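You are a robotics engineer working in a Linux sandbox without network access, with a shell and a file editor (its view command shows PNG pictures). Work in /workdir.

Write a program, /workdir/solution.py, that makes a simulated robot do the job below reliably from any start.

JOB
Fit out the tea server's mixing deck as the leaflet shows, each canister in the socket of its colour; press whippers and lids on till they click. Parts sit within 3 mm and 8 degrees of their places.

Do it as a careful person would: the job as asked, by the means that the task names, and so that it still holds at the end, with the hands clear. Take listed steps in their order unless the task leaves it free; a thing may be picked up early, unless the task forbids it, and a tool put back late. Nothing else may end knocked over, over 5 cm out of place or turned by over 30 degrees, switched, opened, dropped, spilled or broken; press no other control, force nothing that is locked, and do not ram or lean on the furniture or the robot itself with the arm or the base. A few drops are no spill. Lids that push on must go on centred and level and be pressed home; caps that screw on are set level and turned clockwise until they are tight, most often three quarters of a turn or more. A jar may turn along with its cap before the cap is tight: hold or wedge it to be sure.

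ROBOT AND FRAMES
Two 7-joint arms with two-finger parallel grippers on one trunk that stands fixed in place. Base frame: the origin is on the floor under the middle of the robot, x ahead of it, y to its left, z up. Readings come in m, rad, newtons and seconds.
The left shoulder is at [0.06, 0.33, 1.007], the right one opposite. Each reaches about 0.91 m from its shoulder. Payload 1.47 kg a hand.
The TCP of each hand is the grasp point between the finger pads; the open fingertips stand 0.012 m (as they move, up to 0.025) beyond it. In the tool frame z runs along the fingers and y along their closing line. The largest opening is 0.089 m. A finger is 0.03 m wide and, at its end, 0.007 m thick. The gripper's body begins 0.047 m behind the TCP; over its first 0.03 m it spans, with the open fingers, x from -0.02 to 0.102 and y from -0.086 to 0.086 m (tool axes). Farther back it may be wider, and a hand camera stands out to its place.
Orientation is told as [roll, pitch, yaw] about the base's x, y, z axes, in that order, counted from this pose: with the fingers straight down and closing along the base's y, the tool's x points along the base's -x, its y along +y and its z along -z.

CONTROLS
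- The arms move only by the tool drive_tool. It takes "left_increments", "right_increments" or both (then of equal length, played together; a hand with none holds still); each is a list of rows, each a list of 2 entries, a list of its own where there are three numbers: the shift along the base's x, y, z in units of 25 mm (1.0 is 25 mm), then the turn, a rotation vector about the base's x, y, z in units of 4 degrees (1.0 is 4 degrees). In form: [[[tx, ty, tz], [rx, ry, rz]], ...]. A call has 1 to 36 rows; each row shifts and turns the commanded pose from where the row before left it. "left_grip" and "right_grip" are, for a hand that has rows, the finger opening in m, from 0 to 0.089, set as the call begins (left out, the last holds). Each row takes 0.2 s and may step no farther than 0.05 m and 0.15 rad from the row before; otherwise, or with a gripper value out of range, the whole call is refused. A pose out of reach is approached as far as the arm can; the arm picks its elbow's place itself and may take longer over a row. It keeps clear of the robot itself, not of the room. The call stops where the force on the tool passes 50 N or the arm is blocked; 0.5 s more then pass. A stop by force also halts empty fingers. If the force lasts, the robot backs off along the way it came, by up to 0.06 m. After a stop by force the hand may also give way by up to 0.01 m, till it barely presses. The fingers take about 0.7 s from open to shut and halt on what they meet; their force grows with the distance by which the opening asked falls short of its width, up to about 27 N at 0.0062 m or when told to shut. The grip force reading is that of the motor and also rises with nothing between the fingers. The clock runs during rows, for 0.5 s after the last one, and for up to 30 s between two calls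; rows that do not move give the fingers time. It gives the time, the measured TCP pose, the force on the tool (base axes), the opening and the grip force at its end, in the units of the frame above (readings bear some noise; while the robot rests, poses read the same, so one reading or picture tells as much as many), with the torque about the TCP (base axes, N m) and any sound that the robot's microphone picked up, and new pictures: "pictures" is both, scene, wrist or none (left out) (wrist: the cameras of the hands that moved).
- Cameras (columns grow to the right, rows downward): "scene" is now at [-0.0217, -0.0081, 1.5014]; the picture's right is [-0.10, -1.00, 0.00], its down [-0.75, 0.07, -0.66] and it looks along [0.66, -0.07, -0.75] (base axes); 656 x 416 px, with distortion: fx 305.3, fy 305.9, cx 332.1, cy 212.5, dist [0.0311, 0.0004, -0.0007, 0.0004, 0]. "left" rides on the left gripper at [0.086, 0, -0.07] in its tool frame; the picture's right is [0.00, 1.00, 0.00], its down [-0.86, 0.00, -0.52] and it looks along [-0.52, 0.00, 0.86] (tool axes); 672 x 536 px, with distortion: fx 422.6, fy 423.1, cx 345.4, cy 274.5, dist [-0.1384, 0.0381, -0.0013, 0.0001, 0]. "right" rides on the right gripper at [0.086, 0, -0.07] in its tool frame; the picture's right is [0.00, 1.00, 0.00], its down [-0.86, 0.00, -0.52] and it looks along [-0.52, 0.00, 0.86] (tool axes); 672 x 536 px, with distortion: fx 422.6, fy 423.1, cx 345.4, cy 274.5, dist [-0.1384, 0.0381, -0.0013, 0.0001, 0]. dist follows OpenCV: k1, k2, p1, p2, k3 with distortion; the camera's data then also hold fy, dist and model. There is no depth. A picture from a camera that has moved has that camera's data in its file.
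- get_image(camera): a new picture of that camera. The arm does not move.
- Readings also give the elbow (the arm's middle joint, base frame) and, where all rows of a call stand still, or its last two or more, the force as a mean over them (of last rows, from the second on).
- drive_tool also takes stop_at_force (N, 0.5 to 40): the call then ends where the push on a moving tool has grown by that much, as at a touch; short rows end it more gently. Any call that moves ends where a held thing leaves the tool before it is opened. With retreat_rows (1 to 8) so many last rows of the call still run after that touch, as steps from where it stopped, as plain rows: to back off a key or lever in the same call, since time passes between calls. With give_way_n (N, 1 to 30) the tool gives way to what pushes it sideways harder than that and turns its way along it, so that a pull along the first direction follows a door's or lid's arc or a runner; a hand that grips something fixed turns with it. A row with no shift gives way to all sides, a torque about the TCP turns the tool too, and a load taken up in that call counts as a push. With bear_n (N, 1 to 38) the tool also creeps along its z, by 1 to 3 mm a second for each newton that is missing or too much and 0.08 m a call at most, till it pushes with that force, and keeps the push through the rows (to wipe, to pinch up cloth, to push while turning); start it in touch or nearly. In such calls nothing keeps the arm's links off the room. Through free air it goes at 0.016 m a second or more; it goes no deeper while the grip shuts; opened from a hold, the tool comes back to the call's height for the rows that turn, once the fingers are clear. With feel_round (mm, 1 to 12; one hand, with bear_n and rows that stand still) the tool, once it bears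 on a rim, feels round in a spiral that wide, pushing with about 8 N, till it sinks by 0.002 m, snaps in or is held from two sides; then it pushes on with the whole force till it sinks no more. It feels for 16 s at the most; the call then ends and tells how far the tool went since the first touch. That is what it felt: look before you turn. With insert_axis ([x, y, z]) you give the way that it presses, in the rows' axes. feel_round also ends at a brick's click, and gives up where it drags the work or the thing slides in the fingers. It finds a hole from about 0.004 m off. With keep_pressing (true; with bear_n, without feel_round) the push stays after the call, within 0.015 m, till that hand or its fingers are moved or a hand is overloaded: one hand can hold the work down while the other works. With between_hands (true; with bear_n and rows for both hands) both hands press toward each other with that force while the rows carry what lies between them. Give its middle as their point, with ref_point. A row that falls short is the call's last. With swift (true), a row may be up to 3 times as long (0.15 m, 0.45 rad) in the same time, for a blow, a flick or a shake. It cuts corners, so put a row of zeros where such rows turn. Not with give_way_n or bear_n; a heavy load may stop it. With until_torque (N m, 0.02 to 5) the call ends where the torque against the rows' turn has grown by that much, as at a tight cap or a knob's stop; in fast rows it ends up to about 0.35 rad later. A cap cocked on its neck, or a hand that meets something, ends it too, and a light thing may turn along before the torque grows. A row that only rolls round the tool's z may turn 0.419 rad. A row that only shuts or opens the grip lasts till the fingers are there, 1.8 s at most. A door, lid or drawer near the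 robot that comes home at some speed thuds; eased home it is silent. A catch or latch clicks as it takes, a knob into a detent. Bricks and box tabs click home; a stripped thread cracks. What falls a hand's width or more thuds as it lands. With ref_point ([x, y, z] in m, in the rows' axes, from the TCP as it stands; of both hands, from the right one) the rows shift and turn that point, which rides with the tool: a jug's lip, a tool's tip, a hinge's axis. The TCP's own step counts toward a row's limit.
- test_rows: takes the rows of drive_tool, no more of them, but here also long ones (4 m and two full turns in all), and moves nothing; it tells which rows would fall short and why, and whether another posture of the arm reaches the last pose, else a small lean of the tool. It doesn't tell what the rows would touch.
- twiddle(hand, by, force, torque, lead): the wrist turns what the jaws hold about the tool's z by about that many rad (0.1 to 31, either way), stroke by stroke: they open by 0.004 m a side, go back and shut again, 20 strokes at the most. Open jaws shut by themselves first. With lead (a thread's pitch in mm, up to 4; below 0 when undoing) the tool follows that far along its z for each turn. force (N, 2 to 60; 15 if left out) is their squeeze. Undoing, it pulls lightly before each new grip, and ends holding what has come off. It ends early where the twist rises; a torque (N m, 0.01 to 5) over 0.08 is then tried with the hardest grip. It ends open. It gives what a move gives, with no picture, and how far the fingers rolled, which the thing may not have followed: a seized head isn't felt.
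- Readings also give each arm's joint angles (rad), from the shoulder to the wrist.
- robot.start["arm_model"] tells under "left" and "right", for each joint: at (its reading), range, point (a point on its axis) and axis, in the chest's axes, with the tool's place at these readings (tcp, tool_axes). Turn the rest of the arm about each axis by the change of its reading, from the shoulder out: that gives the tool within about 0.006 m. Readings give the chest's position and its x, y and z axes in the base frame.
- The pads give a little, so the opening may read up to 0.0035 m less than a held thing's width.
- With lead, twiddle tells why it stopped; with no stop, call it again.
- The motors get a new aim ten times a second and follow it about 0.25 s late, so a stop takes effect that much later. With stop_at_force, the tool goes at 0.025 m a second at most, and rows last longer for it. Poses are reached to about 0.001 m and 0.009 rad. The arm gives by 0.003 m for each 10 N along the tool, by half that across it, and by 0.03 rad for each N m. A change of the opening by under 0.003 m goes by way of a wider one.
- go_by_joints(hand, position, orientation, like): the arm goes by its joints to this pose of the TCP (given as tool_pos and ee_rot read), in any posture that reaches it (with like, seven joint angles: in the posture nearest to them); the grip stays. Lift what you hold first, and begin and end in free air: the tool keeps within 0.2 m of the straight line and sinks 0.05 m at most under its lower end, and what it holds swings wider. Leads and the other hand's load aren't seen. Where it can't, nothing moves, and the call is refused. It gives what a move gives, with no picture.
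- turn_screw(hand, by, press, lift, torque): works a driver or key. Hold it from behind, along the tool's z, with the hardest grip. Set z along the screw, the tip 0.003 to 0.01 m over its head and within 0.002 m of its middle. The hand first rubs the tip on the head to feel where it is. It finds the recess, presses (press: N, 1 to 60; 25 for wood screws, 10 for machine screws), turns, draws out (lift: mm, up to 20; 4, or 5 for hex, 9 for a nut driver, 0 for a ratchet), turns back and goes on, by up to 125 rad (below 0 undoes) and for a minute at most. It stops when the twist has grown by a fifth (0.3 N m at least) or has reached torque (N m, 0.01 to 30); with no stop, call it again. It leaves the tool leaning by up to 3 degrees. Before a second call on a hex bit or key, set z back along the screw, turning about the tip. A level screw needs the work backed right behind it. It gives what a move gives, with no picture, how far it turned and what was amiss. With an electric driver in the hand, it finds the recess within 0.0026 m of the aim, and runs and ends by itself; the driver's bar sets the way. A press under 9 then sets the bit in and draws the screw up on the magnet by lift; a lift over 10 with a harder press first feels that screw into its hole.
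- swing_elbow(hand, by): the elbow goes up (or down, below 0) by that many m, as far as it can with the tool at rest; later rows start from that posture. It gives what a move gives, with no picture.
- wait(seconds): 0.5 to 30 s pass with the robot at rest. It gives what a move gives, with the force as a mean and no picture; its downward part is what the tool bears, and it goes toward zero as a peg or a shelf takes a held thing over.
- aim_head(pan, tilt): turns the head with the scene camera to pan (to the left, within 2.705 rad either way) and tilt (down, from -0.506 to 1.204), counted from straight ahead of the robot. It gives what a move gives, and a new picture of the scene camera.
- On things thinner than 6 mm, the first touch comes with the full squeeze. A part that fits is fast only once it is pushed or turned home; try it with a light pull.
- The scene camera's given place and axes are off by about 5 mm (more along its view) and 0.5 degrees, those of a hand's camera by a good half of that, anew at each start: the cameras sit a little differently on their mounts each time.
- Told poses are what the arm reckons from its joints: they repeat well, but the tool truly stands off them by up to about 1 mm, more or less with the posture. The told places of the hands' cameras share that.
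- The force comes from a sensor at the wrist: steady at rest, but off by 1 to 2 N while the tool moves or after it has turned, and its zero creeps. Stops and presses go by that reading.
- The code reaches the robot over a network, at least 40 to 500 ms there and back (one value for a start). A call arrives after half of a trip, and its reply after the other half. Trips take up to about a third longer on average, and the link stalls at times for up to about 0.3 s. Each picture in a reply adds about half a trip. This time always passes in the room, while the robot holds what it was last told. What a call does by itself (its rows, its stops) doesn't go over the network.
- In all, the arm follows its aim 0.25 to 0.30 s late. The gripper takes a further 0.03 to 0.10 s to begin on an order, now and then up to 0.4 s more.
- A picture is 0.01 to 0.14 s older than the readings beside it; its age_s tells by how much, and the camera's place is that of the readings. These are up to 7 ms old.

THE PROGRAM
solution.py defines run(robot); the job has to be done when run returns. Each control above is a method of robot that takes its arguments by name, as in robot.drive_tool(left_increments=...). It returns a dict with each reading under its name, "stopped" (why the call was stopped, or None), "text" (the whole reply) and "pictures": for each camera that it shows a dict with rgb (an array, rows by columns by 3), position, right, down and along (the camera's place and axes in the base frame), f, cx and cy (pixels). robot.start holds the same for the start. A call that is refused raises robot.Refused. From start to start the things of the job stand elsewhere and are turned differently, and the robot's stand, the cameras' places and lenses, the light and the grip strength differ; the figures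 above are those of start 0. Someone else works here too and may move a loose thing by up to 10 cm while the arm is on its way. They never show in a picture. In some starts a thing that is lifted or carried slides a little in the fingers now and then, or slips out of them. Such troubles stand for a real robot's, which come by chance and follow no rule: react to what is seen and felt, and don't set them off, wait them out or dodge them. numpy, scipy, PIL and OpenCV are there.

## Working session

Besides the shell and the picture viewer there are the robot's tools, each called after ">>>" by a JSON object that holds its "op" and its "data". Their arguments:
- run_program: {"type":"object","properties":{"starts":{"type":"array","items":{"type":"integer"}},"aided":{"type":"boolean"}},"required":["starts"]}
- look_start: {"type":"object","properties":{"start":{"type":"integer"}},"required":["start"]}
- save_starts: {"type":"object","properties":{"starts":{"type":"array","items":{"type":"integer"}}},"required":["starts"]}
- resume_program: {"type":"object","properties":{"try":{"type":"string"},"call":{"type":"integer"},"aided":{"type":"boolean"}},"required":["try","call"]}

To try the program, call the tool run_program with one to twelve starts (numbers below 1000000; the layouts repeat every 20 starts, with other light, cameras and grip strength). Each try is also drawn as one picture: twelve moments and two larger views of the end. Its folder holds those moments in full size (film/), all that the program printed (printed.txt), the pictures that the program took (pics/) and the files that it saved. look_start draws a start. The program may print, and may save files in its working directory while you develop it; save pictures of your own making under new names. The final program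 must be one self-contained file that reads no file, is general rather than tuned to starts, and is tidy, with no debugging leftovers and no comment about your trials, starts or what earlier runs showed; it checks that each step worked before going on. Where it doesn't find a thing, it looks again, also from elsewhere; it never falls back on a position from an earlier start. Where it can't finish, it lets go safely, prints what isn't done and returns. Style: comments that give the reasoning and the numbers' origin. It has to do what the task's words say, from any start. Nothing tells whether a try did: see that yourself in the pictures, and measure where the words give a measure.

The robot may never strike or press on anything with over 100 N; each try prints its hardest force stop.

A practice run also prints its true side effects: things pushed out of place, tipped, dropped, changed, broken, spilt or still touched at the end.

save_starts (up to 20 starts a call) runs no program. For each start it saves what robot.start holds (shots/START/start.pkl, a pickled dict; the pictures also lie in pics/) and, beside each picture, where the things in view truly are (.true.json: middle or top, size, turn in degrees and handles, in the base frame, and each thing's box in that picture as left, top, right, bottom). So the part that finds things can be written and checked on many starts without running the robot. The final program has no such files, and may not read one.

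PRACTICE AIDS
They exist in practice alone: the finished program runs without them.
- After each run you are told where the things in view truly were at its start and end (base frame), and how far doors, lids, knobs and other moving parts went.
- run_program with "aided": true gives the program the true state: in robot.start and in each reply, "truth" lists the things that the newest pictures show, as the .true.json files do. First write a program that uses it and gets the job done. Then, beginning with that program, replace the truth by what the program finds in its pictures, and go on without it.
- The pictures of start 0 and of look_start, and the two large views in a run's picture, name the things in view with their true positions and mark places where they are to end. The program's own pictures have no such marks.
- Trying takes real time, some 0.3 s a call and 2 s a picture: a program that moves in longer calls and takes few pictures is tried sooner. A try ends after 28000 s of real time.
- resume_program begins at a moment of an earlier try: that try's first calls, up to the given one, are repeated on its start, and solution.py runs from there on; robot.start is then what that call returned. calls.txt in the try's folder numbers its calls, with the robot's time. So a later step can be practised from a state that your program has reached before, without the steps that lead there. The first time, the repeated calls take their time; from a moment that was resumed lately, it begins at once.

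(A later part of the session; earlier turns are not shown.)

View /workdir/pics/a.png

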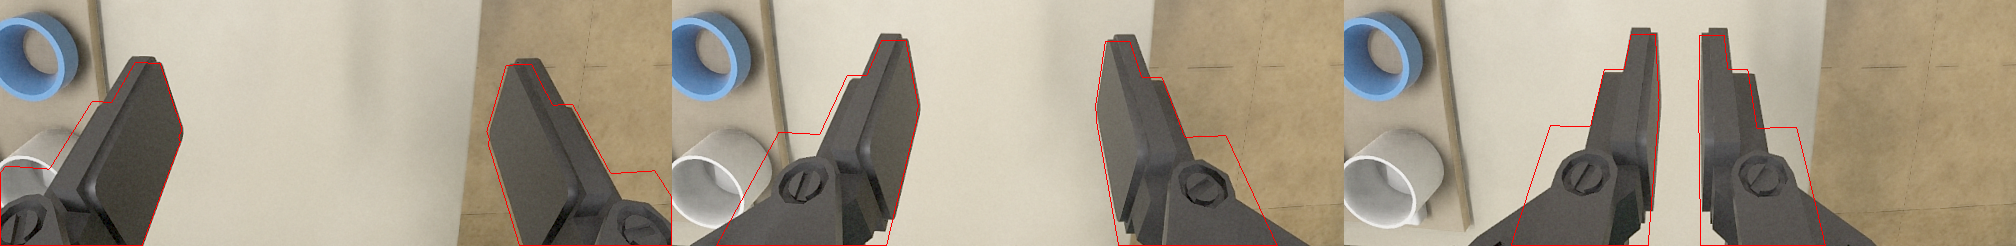

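View /workdir/pics/b.png

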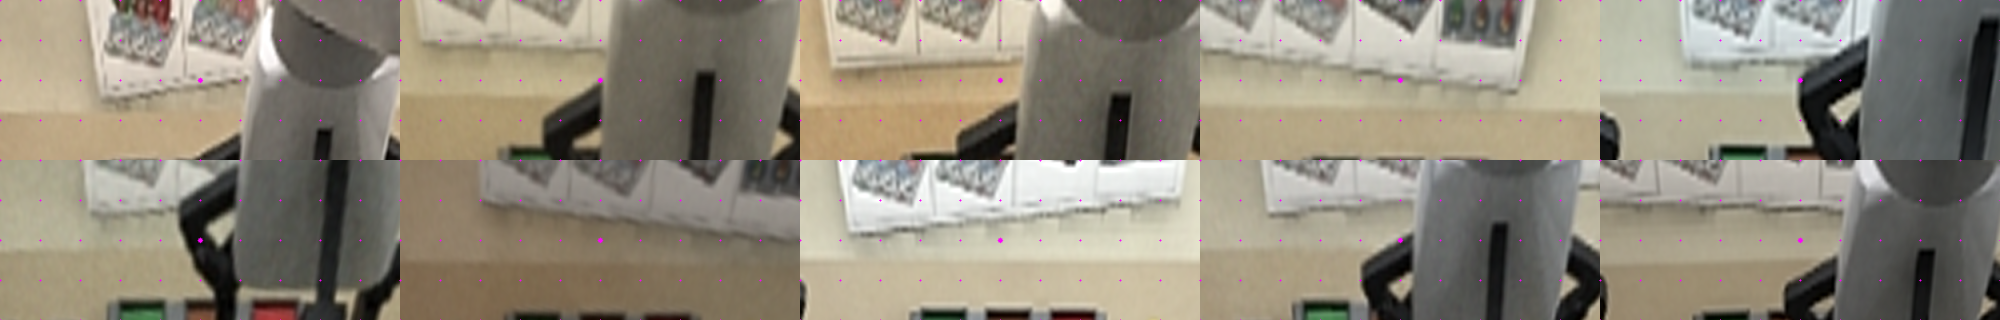

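```bash
cd /workdir; ls; ls dev; cat dev/p1_geometry.py
```

```text
dev
pics
runs
shots
solution.py
start0
tab.py
E.pkl
G.json
G2.json
base.py
kin.py
p1_geometry.py
p3_view.py
shapes_fit.py
t1.py
t2.py
t3.py
t4.py
t5.py
t6.py
util.py
from functools import cached_property

import numpy as np
import cv2
from scipy.optimize import least_squares
from scipy.spatial.transform import Rotation

MM = 0.001
X, Y, Z = np.eye(3)


# ---------------------------------------------------------------- poses (4 x 4 matrices)

def shift(x=0.0, y=0.0, z=0.0):
    pose = np.eye(4)
    pose[:3, 3] = x, y, z
    return pose


def turn(axis, degrees):
    pose = np.eye(4)
    pose[:3, :3] = Rotation.from_rotvec(np.radians(degrees) * np.asarray(axis, float)).as_matrix()
    return pose


def inverse(pose):
    back = np.eye(4)
    back[:3, :3] = pose[:3, :3].T
    back[:3, 3] = -pose[:3, :3].T @ pose[:3, 3]
    return back


def apply(pose, points):
    return np.asarray(points) @ pose[:3, :3].T + pose[:3, 3]


def nudged(pose, twist):
    """The pose shifted by twist[:3] and turned about its own origin by twist[3:], in the outer axes."""
    moved = pose.copy()
    moved[:3, :3] = Rotation.from_rotvec(twist[3:]).as_matrix() @ pose[:3, :3]
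    moved[:3, 3] += twist[:3]
    return moved


def twist_to(pose, goal):
    """The twist that nudges pose to goal."""
    return np.r_[goal[:3, 3] - pose[:3, 3], Rotation.from_matrix(goal[:3, :3] @ pose[:3, :3].T).as_rotvec()]


def yaw_of(pose):
    return np.degrees(np.arctan2(pose[1, 0], pose[0, 0]))


def lean_of(pose):
    return np.degrees(np.arccos(np.clip(pose[2, 2], -1, 1)))


def wrapped(degrees, period=360.0):
    return (degrees + period / 2) % period - period / 2


def unit(vectors):
    return vectors / np.maximum(np.linalg.norm(vectors, axis=-1, keepdims=True), 1e-12)


# ---------------------------------------------------------------- shapes

class Solid:
    """A box, or an upright cylinder that fills it, between two corners (mm), with a hollow if given."""

    def __init__(self, low, high, is_round=False, hollow=None):
        low, high = np.minimum(low, high) * MM, np.maximum(low, high) * MM
        self.middle, self.half = (low + high) / 2, (high - low) / 2
        self.is_round, self.hollow = is_round, hollow

    def crossing(self, eye, rays, grow):
        """Where each ray, eye + t * ray, enters and leaves the solid (hollow ignored) grown by grow."""
        start, half = eye - self.middle, self.half + grow
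        rays = np.where(np.abs(rays) < 1e-9, 1e-9, rays)
        near, far = (-np.sign(rays) * half - start) / rays, (np.sign(rays) * half - start) / rays
        if not self.is_round:
            return near.max(1), far.min(1)
        a = rays[:, 0] ** 2 + rays[:, 1] ** 2
        b = rays[:, :2] @ start[:2]
        square = b * b - a * (start[:2] @ start[:2] - half[0] ** 2)
        root = np.sqrt(np.maximum(square, 0))
        leave = np.where(square > 0, np.minimum((root - b) / a, far[:, 2]), -np.inf)
        return np.maximum((-root - b) / a, near[:, 2]), leave

    def first_hit(self, eye, rays, grow):
        enter, leave = self.crossing(eye, rays, grow)
        enter = np.maximum(enter, 0)
        if self.hollow:
            into, out = self.hollow.crossing(eye, rays, -grow)
            enter = np.where((into <= enter) & (enter < out), out, enter)
        return np.where(enter < leave, enter, np.inf)

    def distance(self, points):
        """Signed distance of points from the solid."""
        away = np.abs(points - self.middle)
        if self.is_round:
            away = np.c_[np.hypot(away[:, 0], away[:, 1]) - self.half[0], away[:, 2] - self.half[2]]
        else:
            away = away - self.half
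        outside = np.linalg.norm(np.maximum(away, 0), axis=1) + np.minimum(away.max(1), 0)
        return np.maximum(outside, -self.hollow.distance(points)) if self.hollow else outside


def cylinder(radius, z0, z1, x=0.0, y=0.0, hollow=None):
    return Solid([x - radius, y - radius, z0], [x + radius, y + radius, z1], True, hollow)


class Shape:
    """Solids, which hide things and are kept clear of, and sample points on the edges that a picture shows.

    Each sample has a place, the edge's direction, the normals of the two faces that meet there and the
    radius that the edge is rounded with. All arguments are in mm.
    """

    def __init__(self, *solids, spacing=2.0):
        self.solids, self.spacing = list(solids), spacing
        self.edges = np.zeros((0, 13))
        self.walls = np.zeros((0, 4))

    def _add(self, points, along, face1, face2, rounding):
        parts = np.broadcast_arrays(points, along, face1, face2)
        axis = (parts[0] - rounding * (parts[2] + parts[3])) * MM
        self.edges = np.r_[self.edges, np.c_[axis, parts[1], parts[2], parts[3], np.full(len(axis), rounding * MM)]]

    def line(self, start, end, face1, face2, rounding=0.0):
        start, end = np.array(start, float), np.array(end, float)
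        length = np.linalg.norm(end - start)
        count = max(1, int(length / self.spacing - 0.3))
        spared = min(0.3, (rounding + 0.5) / length)         # corners blur, so they are left out
        steps = spared + (1 - 2 * spared) * (np.arange(count) + 0.5) / count
        self._add(start + steps[:, None] * (end - start), (end - start) / length, face1, face2, rounding)

    def rim(self, corners, z, side, level, rounding=0.0, closed=True):
        """Edges round an anticlockwise polygon. Its wall faces out (side 1) or in (-1), its flat up (level 1) or down."""
        corners = np.c_[corners, np.full(len(corners), z)]
        for start, end in list(zip(corners, np.roll(corners, -1, 0)))[:None if closed else -1]:
            self.line(start, end, side * unit(np.cross(end - start, Z)), level * Z, rounding)

    def block(self, x0, x1, y0, y1, z0, z1, rounding=0.0, levels=(1, -1)):
        corners = oblong(x0, x1, y0, y1)
        for level in levels:
            self.rim(corners, z1 if level > 0 else z0, 1, level, rounding)
        for (x, y), (sx, sy) in zip(corners, oblong(-1, 1, -1, 1)):
            self.line([x, y, z0], [x, y, z1], sx * X, sy * Y, rounding)

    def circle(self, radius, z, side, level, rounding=0.0, count=48):
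        angles = (np.arange(count) + 0.5) * 2 * np.pi / count
        out = np.c_[np.cos(angles), np.sin(angles), np.zeros(count)]
        self._add(radius * out + z * Z, np.cross(Z, out), side * out, level * Z, rounding)

    def wall(self, radius, z0, z1, x=0.0, y=0.0, count=6):
        """The side of an upright cylinder, whose outline depends on where it is seen from."""
        heights = z0 + (z1 - z0) * (np.arange(count) + 0.5) / count
        self.walls = np.r_[self.walls, np.c_[np.tile([x, y], (count, 1)), heights, np.full(count, radius)] * MM]

    def outline(self, eye):
        """Points, directions and outward normals of the edges that face eye, and which of them are silhouette."""
        axis, along, face1, face2 = (self.edges[:, k:k + 3] for k in (0, 3, 6, 9))
        rounding, to_eye = self.edges[:, 12:], unit(eye - self.edges[:, :3])
        seen1, seen2 = (face1 * to_eye).sum(1) > 0, (face2 * to_eye).sum(1) > 0
        out = unit(np.cross(along, to_eye))
        out *= np.where((out * (face1 + face2)).sum(1, keepdims=True) < 0, -1, 1)
        silhouette = seen1 != seen2
        keep = silhouette | (seen1 & seen2 & (rounding[:, 0] < 0.8 * MM))    # a well rounded crease has no sharp place
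        points = axis + rounding * np.where(silhouette[:, None], out, unit(face1 + face2))
        found = [(points[keep], along[keep], out[keep], silhouette[keep])]
        flat = np.c_[eye[:2] - self.walls[:, :2], np.zeros(len(self.walls))]
        sine = np.minimum(self.walls[:, 3:] / np.linalg.norm(flat, axis=1, keepdims=True), 1)
        keep = sine[:, 0] < 0.9
        for side in (1, -1):
            out = (sine * unit(flat) + side * np.sqrt(1 - sine ** 2) * np.cross(Z, unit(flat)))[keep]
            found.append((self.walls[keep, :3] + self.walls[keep, 3:] * out, np.tile(Z, (len(out), 1)), out,
                          np.ones(len(out), bool)))
        return [np.concatenate(column) for column in zip(*found)]

    def first_hit(self, pose, eye, rays, grow=0.0):
        eye, rays = apply(inverse(pose), eye), rays @ pose[:3, :3]
        return np.min([solid.first_hit(eye, rays, grow) for solid in self.solids], axis=0)

    def distance(self, pose, points):
        points = apply(inverse(pose), points)
        return np.min([solid.distance(points) for solid in self.solids], axis=0)


def oblong(x0, x1, y0, y1):
    return np.array([[x0, y0], [x1, y0], [x1, y1], [x0, y1]], float)
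```

```bash
cd /workdir; cat dev/p3_view.py; cat dev/shapes_fit.py; cat dev/G2.json
```

```text
# ---------------------------------------------------------------- pictures

class View:
    """One picture, with the camera's pose (x right, y down, z along) and the things that block its sight."""

    def __init__(self, picture, pose, blockers=()):
        self.rgb = picture["rgb"]
        self.pose, self.eye, self.blockers = pose, pose[:3, 3], list(blockers)
        self.lens = np.array([[picture["f"], 0, picture["cx"]], [0, picture["fy"], picture["cy"]], [0, 0, 1]])
        self.distortion = np.array(picture["dist"], float)
        # The root evens out contrast between lit and shaded parts.
        self.tone = cv2.GaussianBlur(np.sqrt(self.rgb.astype(np.float32) + 4) * 16, (0, 0), 0.7)

    @cached_property
    def ridges(self):
        """For eight directions across an edge: how near each pixel lies to a clear edge (0 to 1)."""
        gx, gy = (cv2.Sobel(self.tone, cv2.CV_32F, *order, scale=1 / 8) for order in ((1, 0), (0, 1)))
        xx, xy, yy = (gx * gx).sum(2), (gx * gy).sum(2), (gy * gy).sum(2)
        maps = []
        for angle in np.arange(8) * np.pi / 8:
            c, s = np.float32(np.cos(angle)), np.float32(np.sin(angle))
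            square = np.maximum(c * c * xx + 2 * c * s * xy + s * s * yy, 0)
            slope = np.sqrt(square)
            ahead, behind = (cv2.warpAffine(slope, np.float32([[1, 0, k * c], [0, 1, k * s]]), slope.shape[::-1])
                             for k in (1, -1))
            crest = (slope >= ahead) & (slope >= behind) & (square > 0.8 * (xx + yy))
            clear = crest * np.clip(slope / EDGE_STRENGTH - 0.4, 0, 1)
            maps.append(np.minimum(3.0 * cv2.GaussianBlur(clear, (0, 0), 1.3), 1))
        return np.array(maps)

    def project(self, points):
        local = (points - self.eye) @ self.pose[:3, :3]
        depth = np.maximum(local[..., 2], 1e-3)
        x, y = np.clip(local[..., 0] / depth, -1.6, 1.6), np.clip(local[..., 1] / depth, -1.6, 1.6)
        k1, k2, p1, p2, k3 = self.distortion
        r2 = x * x + y * y
        gain = 1 + r2 * (k1 + r2 * (k2 + r2 * k3))
        x, y = x * gain + 2 * p1 * x * y + p2 * (r2 + 2 * x * x), y * gain + p1 * (r2 + 2 * y * y) + 2 * p2 * x * y
        return np.stack([self.lens[0, 0] * x + self.lens[0, 2], self.lens[1, 1] * y + self.lens[1, 2]], -1)

    def rays(self, pixels):
        flat = cv2.undistortPoints(np.asarray(pixels, float).reshape(-1, 1, 2), self.lens, self.distortion)[:, 0]
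        return unit(np.c_[flat, np.ones(len(flat))] @ self.pose[:3, :3].T)

    def on_level(self, pixels, z):
        rays = self.rays(pixels)
        return self.eye + rays * (z - self.eye[2]) / np.minimum(rays[:, 2:], -1e-3)

    def inside(self, pixels, margin=4):
        height, width = self.rgb.shape[:2]
        return ((pixels > margin) & (pixels < np.array([width, height]) - 1 - margin)).all(-1)

    @staticmethod
    def sample(image, pixels):
        """The image, interpolated at pixels of any shape (..., 2)."""
        grid = pixels.reshape(len(pixels), -1, 2).astype(np.float32)
        values = cv2.remap(image, grid[..., 0], grid[..., 1], cv2.INTER_LINEAR, borderMode=cv2.BORDER_REPLICATE)
        return values.reshape(pixels.shape[:-1] + image.shape[2:])

    def in_sight(self, points, others=()):
        """Which points lie in the picture with no blocker and none of the others (shape, pose) before them."""
        free = self.inside(self.project(points))
        for shape, pose in self.blockers + list(others):
            free &= shape.first_hit(pose, self.eye, points - self.eye, 0.4 * MM) > 0.985
        return free

    def edges_of(self, shape, pose, others=()):
        """Points, outward normals (both in the shape's axes) and silhouette flags of the edges in sight."""
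        points, along, out, silhouette = shape.outline(apply(inverse(pose), self.eye))
        placed = apply(pose, points)
        free = self.in_sight(placed, others) & (shape.first_hit(pose, self.eye, placed - self.eye, -0.3 * MM) > 1)
        return points[free], along[free], out[free], silhouette[free]

    def across(self, pose, points, along, out):
        """Pixels of edge points, and unit vectors across the edge there, pointing outward."""
        pixels = self.project(apply(pose, points))
        normals = unit((self.project(apply(pose, points + 1e-4 * along)) - pixels)[..., ::-1] * [1, -1])
        outward = self.project(apply(pose, points + 1e-4 * out)) - pixels
        return pixels, normals * np.where((normals * outward).sum(-1, keepdims=True) < 0, -1, 1)

    def nearest_edge(self, pixels, normals, reach):
        """Offset (px along the normal) and strength of the clearest colour step near each pixel."""
        steps = np.arange(-reach - 1, reach + 1.01, 0.5)
        side = normals[:, ::-1] * [1, -1]
        grid = (pixels[:, None, None] + steps[None, :, None, None] * normals[:, None, None]
                + np.array([-1.5, 0, 1.5])[None, None, :, None] * side[:, None, None])
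        profile = self.sample(self.tone, grid).mean(2)
        slope = np.linalg.norm(profile[:, 2:] - profile[:, :-2], axis=2)
        before, middle, after = slope[:, :-2], slope[:, 1:-1], slope[:, 2:]
        steps = steps[2:-2]
        merit = np.where((middle >= before) & (middle > after), middle / (middle + 25), 0)
        best = (merit * np.exp(-0.5 * (steps / (0.75 * reach)) ** 2)).argmax(1)
        rows = np.arange(len(best))
        before, middle, after = before[rows, best], middle[rows, best], after[rows, best]
        offset = steps[best] + 0.25 * np.clip((after - before) / np.maximum(2 * middle - before - after, 1e-6), -1, 1)
        return offset, np.where(merit[rows, best] > 0, middle, 0)


EDGE_STRENGTH = 5.0     # tone step per px that stands clear of the cameras' grain


def refine(view, shape, pose, spread, others=(), reaches=(6, 4, 3, 2, 2), axes=np.eye(3), anchor=None):
    """Pull a pose onto the picture's edges.

    spread holds how far the pose may plausibly lie from anchor (three shifts, three turns, along axes).
    Returns the pose and the share of its edge points in sight that then lie on an edge, with their number.
    """
    anchor = pose if anchor is None else anchor
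    both = np.kron(np.eye(2), axes)
    stiffness = both @ np.diag(np.asarray(spread, float) ** -2) @ both.T
    for reach in reaches:
        points, along, out, silhouette = view.edges_of(shape, pose, others)
        if len(points) < 12:
            return pose, 0.0, len(points)
        pixels, normals = view.across(pose, points, along, out)
        offset, strength = view.nearest_edge(pixels, normals, reach)
        trust = np.clip(strength / EDGE_STRENGTH - 0.6, 0, 1) * np.where(silhouette, 1, 0.5)
        slopes = np.stack([((view.project(apply(nudged(pose, step), points)) - pixels) * normals).sum(1) / 1e-5
                           for step in np.eye(6) * 1e-5], 1)
        twist = np.zeros(6)
        for _ in range(5):
            # Neighbouring samples err together, so each counts as a reading good to 1 px only.
            weight = trust / (1 + ((offset - slopes @ twist) / (0.3 * reach)) ** 2) ** 2
            twist = np.linalg.solve(slopes.T @ (slopes * weight[:, None]) + stiffness,
                                    slopes.T @ (weight * offset) + stiffness @ twist_to(pose, anchor))
        pose = nudged(pose, twist)
    on_edge = (np.abs(offset - slopes @ twist) < 1.0) & (strength > 0.6 * EDGE_STRENGTH)
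    return pose, on_edge.mean(), len(points)


def grid(*ranges):
    """Every combination of the given values (mm), as rows in m."""
    return np.stack(np.meshgrid(*ranges), -1).reshape(-1, len(ranges)) * MM


def search(view, shape, poses, shifts, others=(), most=160):
    """For each pose, the shift that lays most of its edges on the picture's: (score, pose), best first."""
    found = []
    height, width = view.rgb.shape[:2]
    for pose in poses:
        edges = view.edges_of(shape, pose, others)
        if len(edges[0]) < 12:
            continue
        points, along, out, silhouette = (column[::1 + len(column) // most] for column in edges)
        _, normals = view.across(pose, points, along, out)
        direction = np.round(np.arctan2(normals[:, 1], normals[:, 0]) * 8 / np.pi).astype(int) % 8
        pixels = np.round(view.project(apply(pose, points) + shifts[:, None])).astype(int)
        nearness = view.ridges[direction, pixels[..., 1].clip(0, height - 1), pixels[..., 0].clip(0, width - 1)]
        weight = np.where(silhouette, 1, 0.5)
        scores = nearness @ weight / (weight.sum() + 5)
        found.append((scores.max(), shift(*shifts[scores.argmax()]) @ pose))
    return sorted(found, key=lambda entry: -entry[0])


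def told_camera(picture):
    pose = shift(*picture["position"])
    pose[:3, :3] = Rotation.from_matrix(np.c_[picture["right"], picture["down"], picture["along"]]).as_matrix()
    return pose
G=dict(hd=18.,rd=1.5,sx=38.,so_x=32.5,so_y=27.5,si_x=30.,si_y=25.,hs=28.,hf=18.5,rx=-37.,ro=30.6,ri=28.,hr=26.,lane=75.,
 b_ri=24.,b_f=3.,b_h=3.5,b_sw=8.,b_sh=14.,b_sr=2.,b_r=27.,b_H=34.,b_sx=-45.,
 f_r=27.,f_H=20.,f_ri=23.,f_rb=18.,f_z=6.,f_lip=23.,
 w_r=16.,w_t=2.,w_s=6.5,w_H=39.,
 c_x=29.,c_y=24.,c_H=82.,c_w=3.,c_f=72.,c_cw=8.,c_c0=58.,c_c1=72.,c_cx=-80.,c_r=2.5,
 l_x=29.,l_y=24.,l_H=16.,l_z=6.,l_r=1.,l_px=25.,l_py=20.)
def deck(g):
    s=Shape(Solid([-85,-120,0],[85,120,g['hd']-1]),spacing=3.5)
    if g.get('slab'): s.rim(oblong(g['x0'],g['x1'],-g['y1'],g['y1']),g['hd'],1,1,g['rd'])
    for y in (-g['lane'],0,g['lane']):
        o=(g['sx']-g['so_x'],g['sx']+g['so_x'],y-g['so_y'],y+g['so_y']); i=(g['sx']-g['sf_x'],g['sx']+g['sf_x'],y-g['sf_y'],y+g['sf_y'])
        s.solids.append(Solid([o[0],o[2],g['hd']],[o[1],o[3],g['hs']],hollow=Solid([i[0]-.6,i[2]-.6,g['hd']-2],[i[1]+.6,i[3]+.6,50])))
        s.block(*o,g['hd'],g['hs']); s.rim(oblong(*i),g['hs'],-1,1,g['s_rd']); f=(g['sx']-g['sf_x'],g['sx']+g['sf_x'],y-g['sf_y'],y+g['sf_y']); s.rim(oblong(*f),g['hf'],-1,-1)
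        s.solids.append(cylinder(g['ro']-.6,g['hd'],g['hr'],g['rx'],y,cylinder(g['ri2']+.6,0,50,g['rx'],y)))
        a=np.radians(np.arange(-7,8)*22.5); c=np.c_[np.cos(a),np.sin(a)]
        for r,r2,side in ((g['ro'],g['ro'],1),(g['ri2'],g['ri2'],-1)):
            s.rim(c*r+[g['rx'],y],g['hr'],side,1,g['r_rd'] if side<0 else 0,closed=False); s.rim(c*r2+[g['rx'],y],g['hd'],side,-1,closed=False)
    return s
def bowl(g):
    s=Shape(cylinder(g['b_r'],0,g['b_H'],hollow=cylinder(g['b_ri'],g['b_f'],50)),Solid([g['b_sx']+.7,-g['b_sw']+.7,0],[-25,g['b_sw']-.7,g['b_sh']-.7]))
    s.circle(g['b_r'],g['b_H'],1,1); s.circle(g['b_ri'],g['b_H'],-1,1); s.circle(g['b_r'],0,1,-1); s.wall(g['b_r'],0,g['b_H'])
    s.circle(g['b_h'],g['b_f'],-1,1,count=12); s.block(g['b_sx'],-23,-g['b_sw'],g['b_sw'],0,g['b_sh'],g['b_sr'])
    return s
def funnel(g):
    s=Shape(cylinder(g['f_r'],g['f_z'],g['f_H'],hollow=cylinder(g['f_ri'],-5,50)),cylinder(g['f_lip'],0,g['f_z'],hollow=cylinder(g['f_rb']+2,-5,50)))
    s.circle(g['f_r'],g['f_H'],1,1); s.circle(g['f_ri'],g['f_H'],-1,1); s.circle(g['f_r'],g['f_z'],1,-1); s.wall(g['f_r'],g['f_z'],g['f_H'],count=4)
    s.circle(g['f_rb'],0,-1,-1); s.circle(g['f_lip'],0,1,-1)
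    return s
def whipper(g):
    s=Shape(cylinder(g['w_r'],0,g['w_t']),cylinder(g['w_s'],0,g['w_H']))
    s.circle(g['w_r'],0,1,-1); s.circle(g['w_r'],g['w_t'],1,1); s.circle(g['w_s'],g['w_H'],1,1,count=24); s.wall(g['w_s'],6,g['w_H'],count=12)
    return s
def canister(g):
    x,y,w=g['c_x'],g['c_y'],g['c_w']
    s=Shape(Solid([-x,-y,0],[x,y,g['c_H']],hollow=Solid([w-x,w-y,g['c_f']],[x-w,y-w,100])),Solid([g['c_cx']+.8,-g['c_cw']+.8,g['c_c0']+.8],[-x,g['c_cw']-.8,g['c_c1']-.8]),spacing=3)
    s.block(-x,x,-y,y,0,g['c_H']); i=oblong(w-x,x-w,w-y,y-w); s.rim(i,g['c_Hi'],-1,1); s.rim(i,g['c_f'],-1,-1)
    s.block(g['c_cx'],-x+4,-g['c_cw'],g['c_cw'],g['c_c0'],g['c_c1'],g['c_r'])
    return s
def lid(g):
    x,y=g['l_x'],g['l_y']
    s=Shape(Solid([-x+.3,-y+.3,g['l_z']+.3],[x-.3,y-.3,g['l_H']-.3]),Solid([-g['l_px'],-g['l_py'],0],[g['l_px'],g['l_py'],g['l_z']]))
    s.block(-x,x,-y,y,g['l_z'],g['l_H'],g['l_r']); s.block(-g['l_px'],g['l_px'],-g['l_py'],g['l_py'],0,g['l_z'],levels=(-1,))
    return s
{"hd": 20.0, "rd": 1.5, "sx": 41.95841453936, "so_x": 33.59558526024277, "so_y": 28.62843928540747, "si_x": 30.864552631377205, "si_y": 26.097335916322578, "hs": 29.10183045800321, "hf": 19.932846668426503, "rx": -37.04601664942423, "ro": 32.11808004411922, "ri": 29.128914685116538, "hr": 27.42539728426721, "lane": 78.0, "b_ri": 24.37356139081912, "b_f": 4.183769019611583, "b_h": 3.7485695077106174, "b_sw": 8.040071364275592, "b_sh": 12.481628483765737, "b_sr": 3.409747479782542, "b_r": 26.895210898811392, "b_H": 34.16077719986879, "b_sx": -44.693666748009015, "f_r": 26.947863137870794, "f_H": 19.783066944525093, "f_ri": 22.785104638617128, "f_rb": 16.854307554053833, "f_z": 5.733890671155878, "f_lip": 23.0, "w_r": 15.93460298170589, "w_t": 1.8852881398935573, "w_s": 6.369305189028639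, "w_H": 38.31321069293625, "c_x": 29.025289739846496, "c_y": 24.00219646037294, "c_H": 80.5451662747953, "c_w": 2.8764764888025094, "c_f": 71.39585593037991, "c_cw": 9.028912327634847, "c_c0": 56.75248729338916, "c_c1": 71.65155044971056, "c_cx": -80.21354767023129, "c_r": 4.671810836049106, "l_x": 28.634793571136413, "l_y": 23.805998662872927, "l_H": 17.200878113393266, "l_z": 6.3719343444707635, "l_r": 2.2103277446570715, "l_px": 25.0, "l_py": 20.0, "sf_x": 29.73241898582822, "sf_y": 24.72947764510902, "ro2": 32.01461449393652, "ri2": 27.746833205245142, "s_rd": 3.0663394239446387, "r_rd": 2.6175113403891728, "slab": 0, "x0": -85, "x1": 85, "y1": 120, "c_Hi": 80.36416009151513}
```

```bash
cd /workdir; cat dev/base.py dev/kin.py dev/util.py dev/t1.py dev/t4.py; cat solution.py | tail -80
```

```text
import numpy as np, cv2, time, pickle
from scipy.spatial.transform import Rotation as Rot
DOWN = np.diag([-1.0, 1.0, -1.0])
def rpy(r=0,p=0,y=0):
    return Rot.from_euler('xyz',[r,p,y],degrees=True).as_matrix()@DOWN
class Arm:
    def __init__(s, robot, side):
        s.robot, s.side = robot, side
        s.take(robot.start); s.p=s.mp.copy(); s.R=s.mR.copy()
    def take(s, r):
        s.r=r
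        s.mp=np.array(r[s.side+'_tool_pos']); s.mR=Rot.from_euler('xyz',r[s.side+'_ee_rot']).as_matrix()@DOWN
        s.F=np.array(r[s.side+'_wrist_force']); s.gap=r[s.side+'_finger_gap']
    def rows(s,p,R,step=0.04,rstep=0.13,p0=None,R0=None):
        p0=s.p if p0 is None else p0; R0=s.R if R0 is None else R0
        d=np.array(p)-p0; w=Rot.from_matrix(R@R0.T).as_rotvec()
        n=max(1,int(np.ceil(max(np.linalg.norm(d)/step,np.linalg.norm(w)/rstep))))
        return [[(d/n/0.025).tolist(),(np.degrees(w)/n/4).tolist()]]*n
    def go(s,p=None,R=None,grip=None,step=0.04,still=0,pic=None,**kw):
        p=s.p if p is None else np.array(p,float); R=s.R if R is None else R
        rows=s.rows(p,R,step)+[[[0,0,0],[0,0,0]]]*still
        while rows:
            a={s.side+'_increments':rows[:36]}; rows=rows[36:]
            if grip is not None: a[s.side+'_grip']=grip
            if pic and not rows: a['pictures']=pic
            r=s.robot.drive_tool(**a,**kw); s.take(r)
            if r['stopped']: break
        s.p,s.R=p,R
        if np.linalg.norm(s.mp-p)>0.004 and not r['stopped']: print('SHORT',[l for l in r['text'].split('\n') if not l.startswith(('left_','right_','chest','head','time'))])
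        if r['stopped'] or np.linalg.norm(s.mp-p)>0.004:
            s.p,s.R=s.mp.copy(),s.mR.copy()
        if r['stopped']: print(s.side,'t',r['time_s'],'aim',p.round(4),'err mm',((s.mp-p)*1e3).round(1),'rot',np.degrees(Rot.from_matrix(s.mR@R.T).as_rotvec()).round(2),'F',s.F,'gap',s.gap,'stop',(r['stopped'] or '')[:70],'snd',r.get('sound'))
        return r
import numpy as np, pickle
from scipy.spatial.transform import Rotation as Rot
from scipy.optimize import least_squares
DOWN = np.diag([-1.0, 1.0, -1.0])
def rpy(r=0,p=0,y=0): return Rot.from_euler('xyz',[r,p,y],degrees=True).as_matrix()@DOWN
st=pickle.load(open('/workdir/shots/0/start.pkl','rb'))
M=st['arm_model']; C=np.array([0,0,1.007])
def fk(side,q):
    m=M[side]; R=np.eye(3); t=np.zeros(3); pts=[]
    for a,p,d in zip(np.array(m['axis']),np.array(m['point']),np.array(q)-m['at']):
        pts.append(R@p+t+C)
        r=Rot.from_rotvec(a/np.linalg.norm(a)*d).as_matrix()
        t=R@(p-r@p)+t; R=R@r
    return R@np.array(m['tcp'])+t+C, R@np.array(m['tool_axes']).T, pts
def ik(side,p,R,q0=None):
    m=M[side]; q0=np.array(m['at'] if q0 is None else q0); rg=np.array(m['range'])
    def f(q):
        a,b,_=fk(side,q)
        return np.r_[(a-p)*10,Rot.from_matrix(b@R.T).as_rotvec()*3,(q-q0)*0.002]
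    s=least_squares(f,q0,bounds=(rg[:,0],rg[:,1]))
    a,b,_=fk(side,s.x)
    return s.x,np.linalg.norm(a-p)
def margin(side,p,R):
    """spare reach, m: wrist centre lies 0.247 behind the TCP and 0.076 off the tool axis"""
    S=np.array([0.06,0.33 if side=='left' else -0.33,1.007])
    w=np.array(p)-R[:,2]*0.247-S
    ax=w@R[:,2]; rad=np.linalg.norm(w-ax*R[:,2])
    return 0.649-np.hypot(ax,rad-0.076)
if __name__=='__main__':
    for side in ('left','right'):
        P=np.array(M[side]['point']); print(side,np.linalg.norm(P[3]-P[1]),np.linalg.norm(P[4]-P[3]),np.linalg.norm(P[6]-P[5]),np.linalg.norm(M[side]['tcp']-P[6]))
    for dy in (-0.072,-0.004):
      print('deck y',dy)
      for name,side,p in [('bowl green','right',[0.66,dy+.075,0.81]),('bowl green','left',[0.66,dy+.075,0.81]),('bowl mid','right',[0.66,dy,0.81]),
        ('can green','left',[0.74,dy+.075,0.85]),('can brown','left',[0.74,dy,0.85]),('can red','left',[0.74,dy-.075,0.85]),
        ('can brown','right',[0.74,dy,0.85]),('can red','right',[0.74,dy-.075,0.85]),('pick red','right',[0.625,dy+.168,0.82]),('pick lid','right',[0.73,dy+.168,0.78]),('pick lid','left',[0.73,dy+.168,0.78])]:
        print('  ',name,side,' '.join(f"{pt}:{margin(side,p,rpy(0,-pt,0))*1e3:.0f}({ik(side,np.array(p),rpy(0,-pt,0))[1]*1e3:.0f})" for pt in (0,10,20,30,40,50)))
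import json, numpy as np, cv2
from PIL import Image, ImageDraw
np.set_printoptions(precision=4,suppress=True,linewidth=200)
def load(path):
    path=path.replace('.png','')
    d=json.load(open(path+'.json')); d['rgb']=np.array(Image.open(path+'.png').convert('RGB'))
    for k in ('position','right','down','along','dist'): d[k]=np.array(d[k],float)
    return d
def proj(d,P):
    q=(np.asarray(P,float)-d['position'])@np.array([d['right'],d['down'],d['along']]).T
    x,y=q[...,0]/q[...,2],q[...,1]/q[...,2]; k1,k2,p1,p2,k3=d['dist']; r=x*x+y*y; g=1+r*(k1+r*(k2+r*k3))
    return np.stack([d['f']*(x*g+2*p1*x*y+p2*(r+2*x*x))+d['cx'],d['fy']*(y*g+p1*(r+2*y*y)+2*p2*x*y)+d['cy']],-1)
def rect(d,o,u,v,w,h,s=8,grid=10,gamma=1.0):
    """picture on the plane o+u*a+v*b, a in +-w, b in +-h (mm), s px/mm"""
    a,b=np.meshgrid((np.arange(2*w*s)+.5)/s-w,(np.arange(2*h*s)+.5)/s-h)
    P=np.array(o)+1e-3*(a[...,None]*u+b[...,None]*v); m=proj(d,P).astype(np.float32)
    im=cv2.remap(d['rgb'],m[...,0],m[...,1],cv2.INTER_CUBIC); im=(255*(im/255.)**gamma).astype(np.uint8)
    for g in range(-(w//grid)*grid,w+1,grid):
        for k in range(-(h//grid)*grid,h+1,grid): cv2.circle(im,(int((g+w)*s),int((k+h)*s)),3 if g==0==k else 1,(255,0,255),-1)
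    return im
def tile(ims,cols,path,size=None):
    if size: ims=[cv2.resize(i,size,interpolation=cv2.INTER_AREA if i.shape[1]>size[0] else cv2.INTER_CUBIC) for i in ims]
    h=max(i.shape[0] for i in ims); w=max(i.shape[1] for i in ims)
    W=np.zeros((h*-(-len(ims)//cols),w*cols,3),np.uint8)
    for n,i in enumerate(ims): W[h*(n//cols):h*(n//cols)+i.shape[0],w*(n%cols):w*(n%cols)+i.shape[1]]=i
    Image.fromarray(W).save(path)
from util import *
import pickle
for f in ('p1_geometry','p3_view','shapes_fit'): exec(open(f+'.py').read())
D=np.diag([-1.,1,-1])
def toolpose(r,h):
    T=shift(*r[h+'_tool_pos']); T[:3,:3]=Rotation.from_euler('xyz',r[h+'_ee_rot']).as_matrix()@D; return T
def fingers(gap):
    g=gap*500; tip=25-(55-np.sqrt(55**2-(g-9)**2))
    return Shape(*[Solid([-16,s*(g-.5),tip-70],[16,s*(g+9),tip+1]) for s in (1,-1)],*[Solid([-12,s*g,tip-70],[12,s*(g+15),tip-12]) for s in (1,-1)],*[Solid([-16,s*g,tip-80],[16,s*(g+32),tip-30]) for s in (1,-1)])
def draw(view,items,scale=2):
    im=cv2.resize(view.rgb,None,fx=scale,fy=scale,interpolation=cv2.INTER_CUBIC)
    for k,(sh,T) in enumerate(items):
        P,A,O,S=view.edges_of(sh,T,[it for j,it in enumerate(items) if j!=k])
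        if not len(P): continue
        for p,s in zip(view.project(apply(T,P)),S): cv2.circle(im,tuple(np.round((p+.5)*scale-.5).astype(int)),1,(255,0,255) if s else (0,255,255),-1)
    return im
if __name__=='__main__':
    d=pickle.load(open('../runs/006_start17/data.pkl','rb'))
    ims=[]
    for v in d['views']:
        if v['tag']!='deck': continue
        V=View(v['pic'],told_camera(v['pic']),[(fingers(v['r'][v['side']+'_finger_gap']),toolpose(v['r'],v['side']))])
        T,q,n=refine(V,deck(G),shift(.695,-.03,.75),[.01,.01,.01,.02,.02,.02],reaches=(12,8,6,4,3,2,2))
        print(v['side'],twist_to(shift(.695,-.03,.75),T)*1e3,q,n); ims.append(draw(V,[(deck(G),T)])[::-1,::-1])
    tile([ims[1][150:900]],1,'../pics/a.png')
from t2 import *
G.update(json.load(open('G.json')))
items=[]
for V,truth in views(['deck']):
    T0=true_pose([t for t in truth if 'deck' in t['name']][0]); r=np.arange(-9,9.1,1.5)
    sc,T=search(V,deck(G),[T0],grid(r,r,r))[0]
    T,q,n=refine(V,deck(G),T,[.01,.01,.01,.02,.02,.02]); items.append([V,T,[.01,.01,.01,.05,.05,.05],()]); V.T0=T0
joint(items,deck,'sx so_x so_y hs hf ro hr sf_x sf_y ri2 s_rd r_rd'.split(),G,(3,3,2,2,2,2))
G2={**G,'slab':1,'x1':83,'y1':119,'x0':-85}; joint([list(i) for i in items],deck,'x0 x1 y1 rd'.split(),G2,(5,4,3,2,2))
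groups=sorted({(V.s,V.v['side']) for V,*_ in items})
def res(x):
    out=[]
    for V,T,*_ in items:
        k=groups.index((V.s,V.v['side'])); e=x[2+10*k:12+10*k]
        M=inverse(V.pose)@T
        D=V.pose@nudged(np.eye(4),e[:6])@M
        tw=twist_to(nudged(V.T0,[e[6],e[7],x[0],0,x[1],e[9]]),D); out.append(tw*[1e3,1e3,1e3,500,500,500])
    return np.r_[np.concatenate(out),x[2:]*30]
x=least_squares(res,np.zeros(102)).x; print(x[:2],'rms',np.std(res(x)[:-100].reshape(-1,6),0)); print((x[2:].reshape(10,10)*1e3).round(1))
E={g:nudged(np.eye(4),x[2+10*k:8+10*k]) for k,g in enumerate(groups)}
pickle.dump(E,open('E.pkl','wb'))
json.dump(G,open('G.json','w'))
import numpy as np, cv2, time, pickle
from scipy.spatial.transform import Rotation as Rot
DOWN = np.diag([-1.0, 1.0, -1.0])
def rpy(r=0,p=0,y=0):
    return Rot.from_euler('xyz',[r,p,y],degrees=True).as_matrix()@DOWN
class Arm:
    def __init__(s, robot, side):
        s.robot, s.side = robot, side
        s.take(robot.start); s.p=s.mp.copy(); s.R=s.mR.copy()
    def take(s, r):
        s.r=r
        s.mp=np.array(r[s.side+'_tool_pos']); s.mR=Rot.from_euler('xyz',r[s.side+'_ee_rot']).as_matrix()@DOWN
        s.F=np.array(r[s.side+'_wrist_force']); s.gap=r[s.side+'_finger_gap']
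    def rows(s,p,R,step=0.04,rstep=0.13,p0=None,R0=None):
        p0=s.p if p0 is None else p0; R0=s.R if R0 is None else R0
        d=np.array(p)-p0; w=Rot.from_matrix(R@R0.T).as_rotvec()
        n=max(1,int(np.ceil(max(np.linalg.norm(d)/step,np.linalg.norm(w)/rstep))))
        return [[(d/n/0.025).tolist(),(np.degrees(w)/n/4).tolist()]]*n
    def go(s,p=None,R=None,grip=None,step=0.04,still=0,pic=None,**kw):
        p=s.p if p is None else np.array(p,float); R=s.R if R is None else R
        rows=s.rows(p,R,step)+[[[0,0,0],[0,0,0]]]*still
        while rows:
            a={s.side+'_increments':rows[:36]}; rows=rows[36:]
            if grip is not None: a[s.side+'_grip']=grip
            if pic and not rows: a['pictures']=pic
            r=s.robot.drive_tool(**a,**kw); s.take(r)
            if r['stopped']: break
        s.p,s.R=p,R
        if np.linalg.norm(s.mp-p)>0.004 and not r['stopped']: print('SHORT',[l for l in r['text'].split('\n') if not l.startswith(('left_','right_','chest','head','time'))])
        if r['stopped'] or np.linalg.norm(s.mp-p)>0.004:
            s.p,s.R=s.mp.copy(),s.mR.copy()
        if r['stopped']: print(s.side,'t',r['time_s'],'aim',p.round(4),'err mm',((s.mp-p)*1e3).round(1),'rot',np.degrees(Rot.from_matrix(s.mR@R.T).as_rotvec()).round(2),'F',s.F,'gap',s.gap,'stop',(r['stopped'] or '')[:70],'snd',r.get('sound'))
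        return r
def run(robot):
    L=Arm(robot,'left'); R=Arm(robot,'right'); out=[]
    T=robot.start['truth']; d=[t for t in T if t['name']=='mixing deck'][0]; dx,dy=d['centre'][0]-0.695,d['centre'][1]+0.03
    def ori(tilt=0,yaw=0): return Rot.from_euler('z',yaw,degrees=True).as_matrix()@Rot.from_euler('y',-tilt,degrees=True).as_matrix()@rpy(0,0,180)
    def snap(A,tag,p,Rm,grip=None):
        A.go(np.array(p)+[dx,dy,0],Rm,grip=grip,still=1,pic='wrist')
        out.append(dict(tag=tag,side=A.side,pic=A.r['pictures'][A.side],r={k:v for k,v in A.r.items() if k not in('pictures',)}))
    for A,y in ((L,0.33),(R,-0.33)):
        r=robot.go_by_joints(hand=A.side,position=[0.47,y,1.03],orientation=[0,0,np.pi],like=[0.3,-0.2,-0.2,2.1,0,1.2,0.2]); A.take(r); A.p,A.R=A.mp.copy(),A.mR.copy()
        print(r['time_s'],A.mp,r[A.side+'_ee_rot'],r[A.side+'_joint angles'],r[A.side+'_elbow'])
    snap(R,'survey',[0.62,-0.284,0.98],ori(25))
    snap(R,'bowls',[0.58,-0.284,0.84],ori())
    snap(R,'bowls',[0.59,-0.26,0.84],ori(20,30))
    snap(R,'funnels',[0.667,-0.284,0.83],ori(10))
    snap(R,'whippers',[0.738,-0.284,0.84],ori(0))
    snap(R,'whippers',[0.72,-0.284,0.85],ori(20,-30))
    snap(R,'deck',[0.68,-0.03,0.93],ori(25))
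    snap(R,'deck',[0.66,-0.03,0.85],ori(10))
    snap(R,'deck',[0.66,-0.03,0.89],ori(0))
    snap(R,'deck',[0.68,-0.03,0.90],ori(20,-45))
    snap(R,'deck',[0.66,-0.03,0.89],ori(15,60))
    snap(R,'deck',[0.66,-0.10,0.86],ori(10))
    snap(R,'deck',[0.66,0.045,0.86],ori(15))
    print(R.r['right_joint angles'],R.r['right_elbow'])
    R.go([0.55,-0.3,0.95],ori())
    for g in (0.089,0.068,0.054,0.048,0.03,0.012): snap(R,'fingers',[0.70,-0.56,0.90],ori(20),g)
    R.go([0.47,-0.35,1.03],ori(),grip=0.089)
    snap(L,'survey',[0.62,0.22,1.0],ori(25))
    snap(L,'cans',[0.62,0.22,0.89],ori())
    snap(L,'cans',[0.62,0.22,0.90],ori(25))
    snap(L,'cans',[0.62,0.22,0.90],ori(10,50))
    snap(L,'cans',[0.62,0.22,0.90],ori(10,-50))
    snap(L,'lids',[0.73,0.22,0.87],ori(10))
    snap(L,'lids',[0.73,0.22,0.85],ori(25,-30))
    snap(L,'deck',[0.70,0.03,0.90],ori(20))
    snap(L,'deck',[0.74,-0.03,0.88],ori(30))
    snap(L,'deck',[0.66,-0.02,0.90],ori(15,-50))
    snap(L,'deck',[0.66,0.0,0.92],ori(20,35))
    snap(L,'far',[0.74,-0.105,0.88],ori(45))
    print(L.r['left_joint angles'],L.r['left_elbow'])
    L.go([0.47,0.33,1.03],ori())
    pickle.dump(dict(views=out,truth=T),open('data.pkl','wb'))
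```

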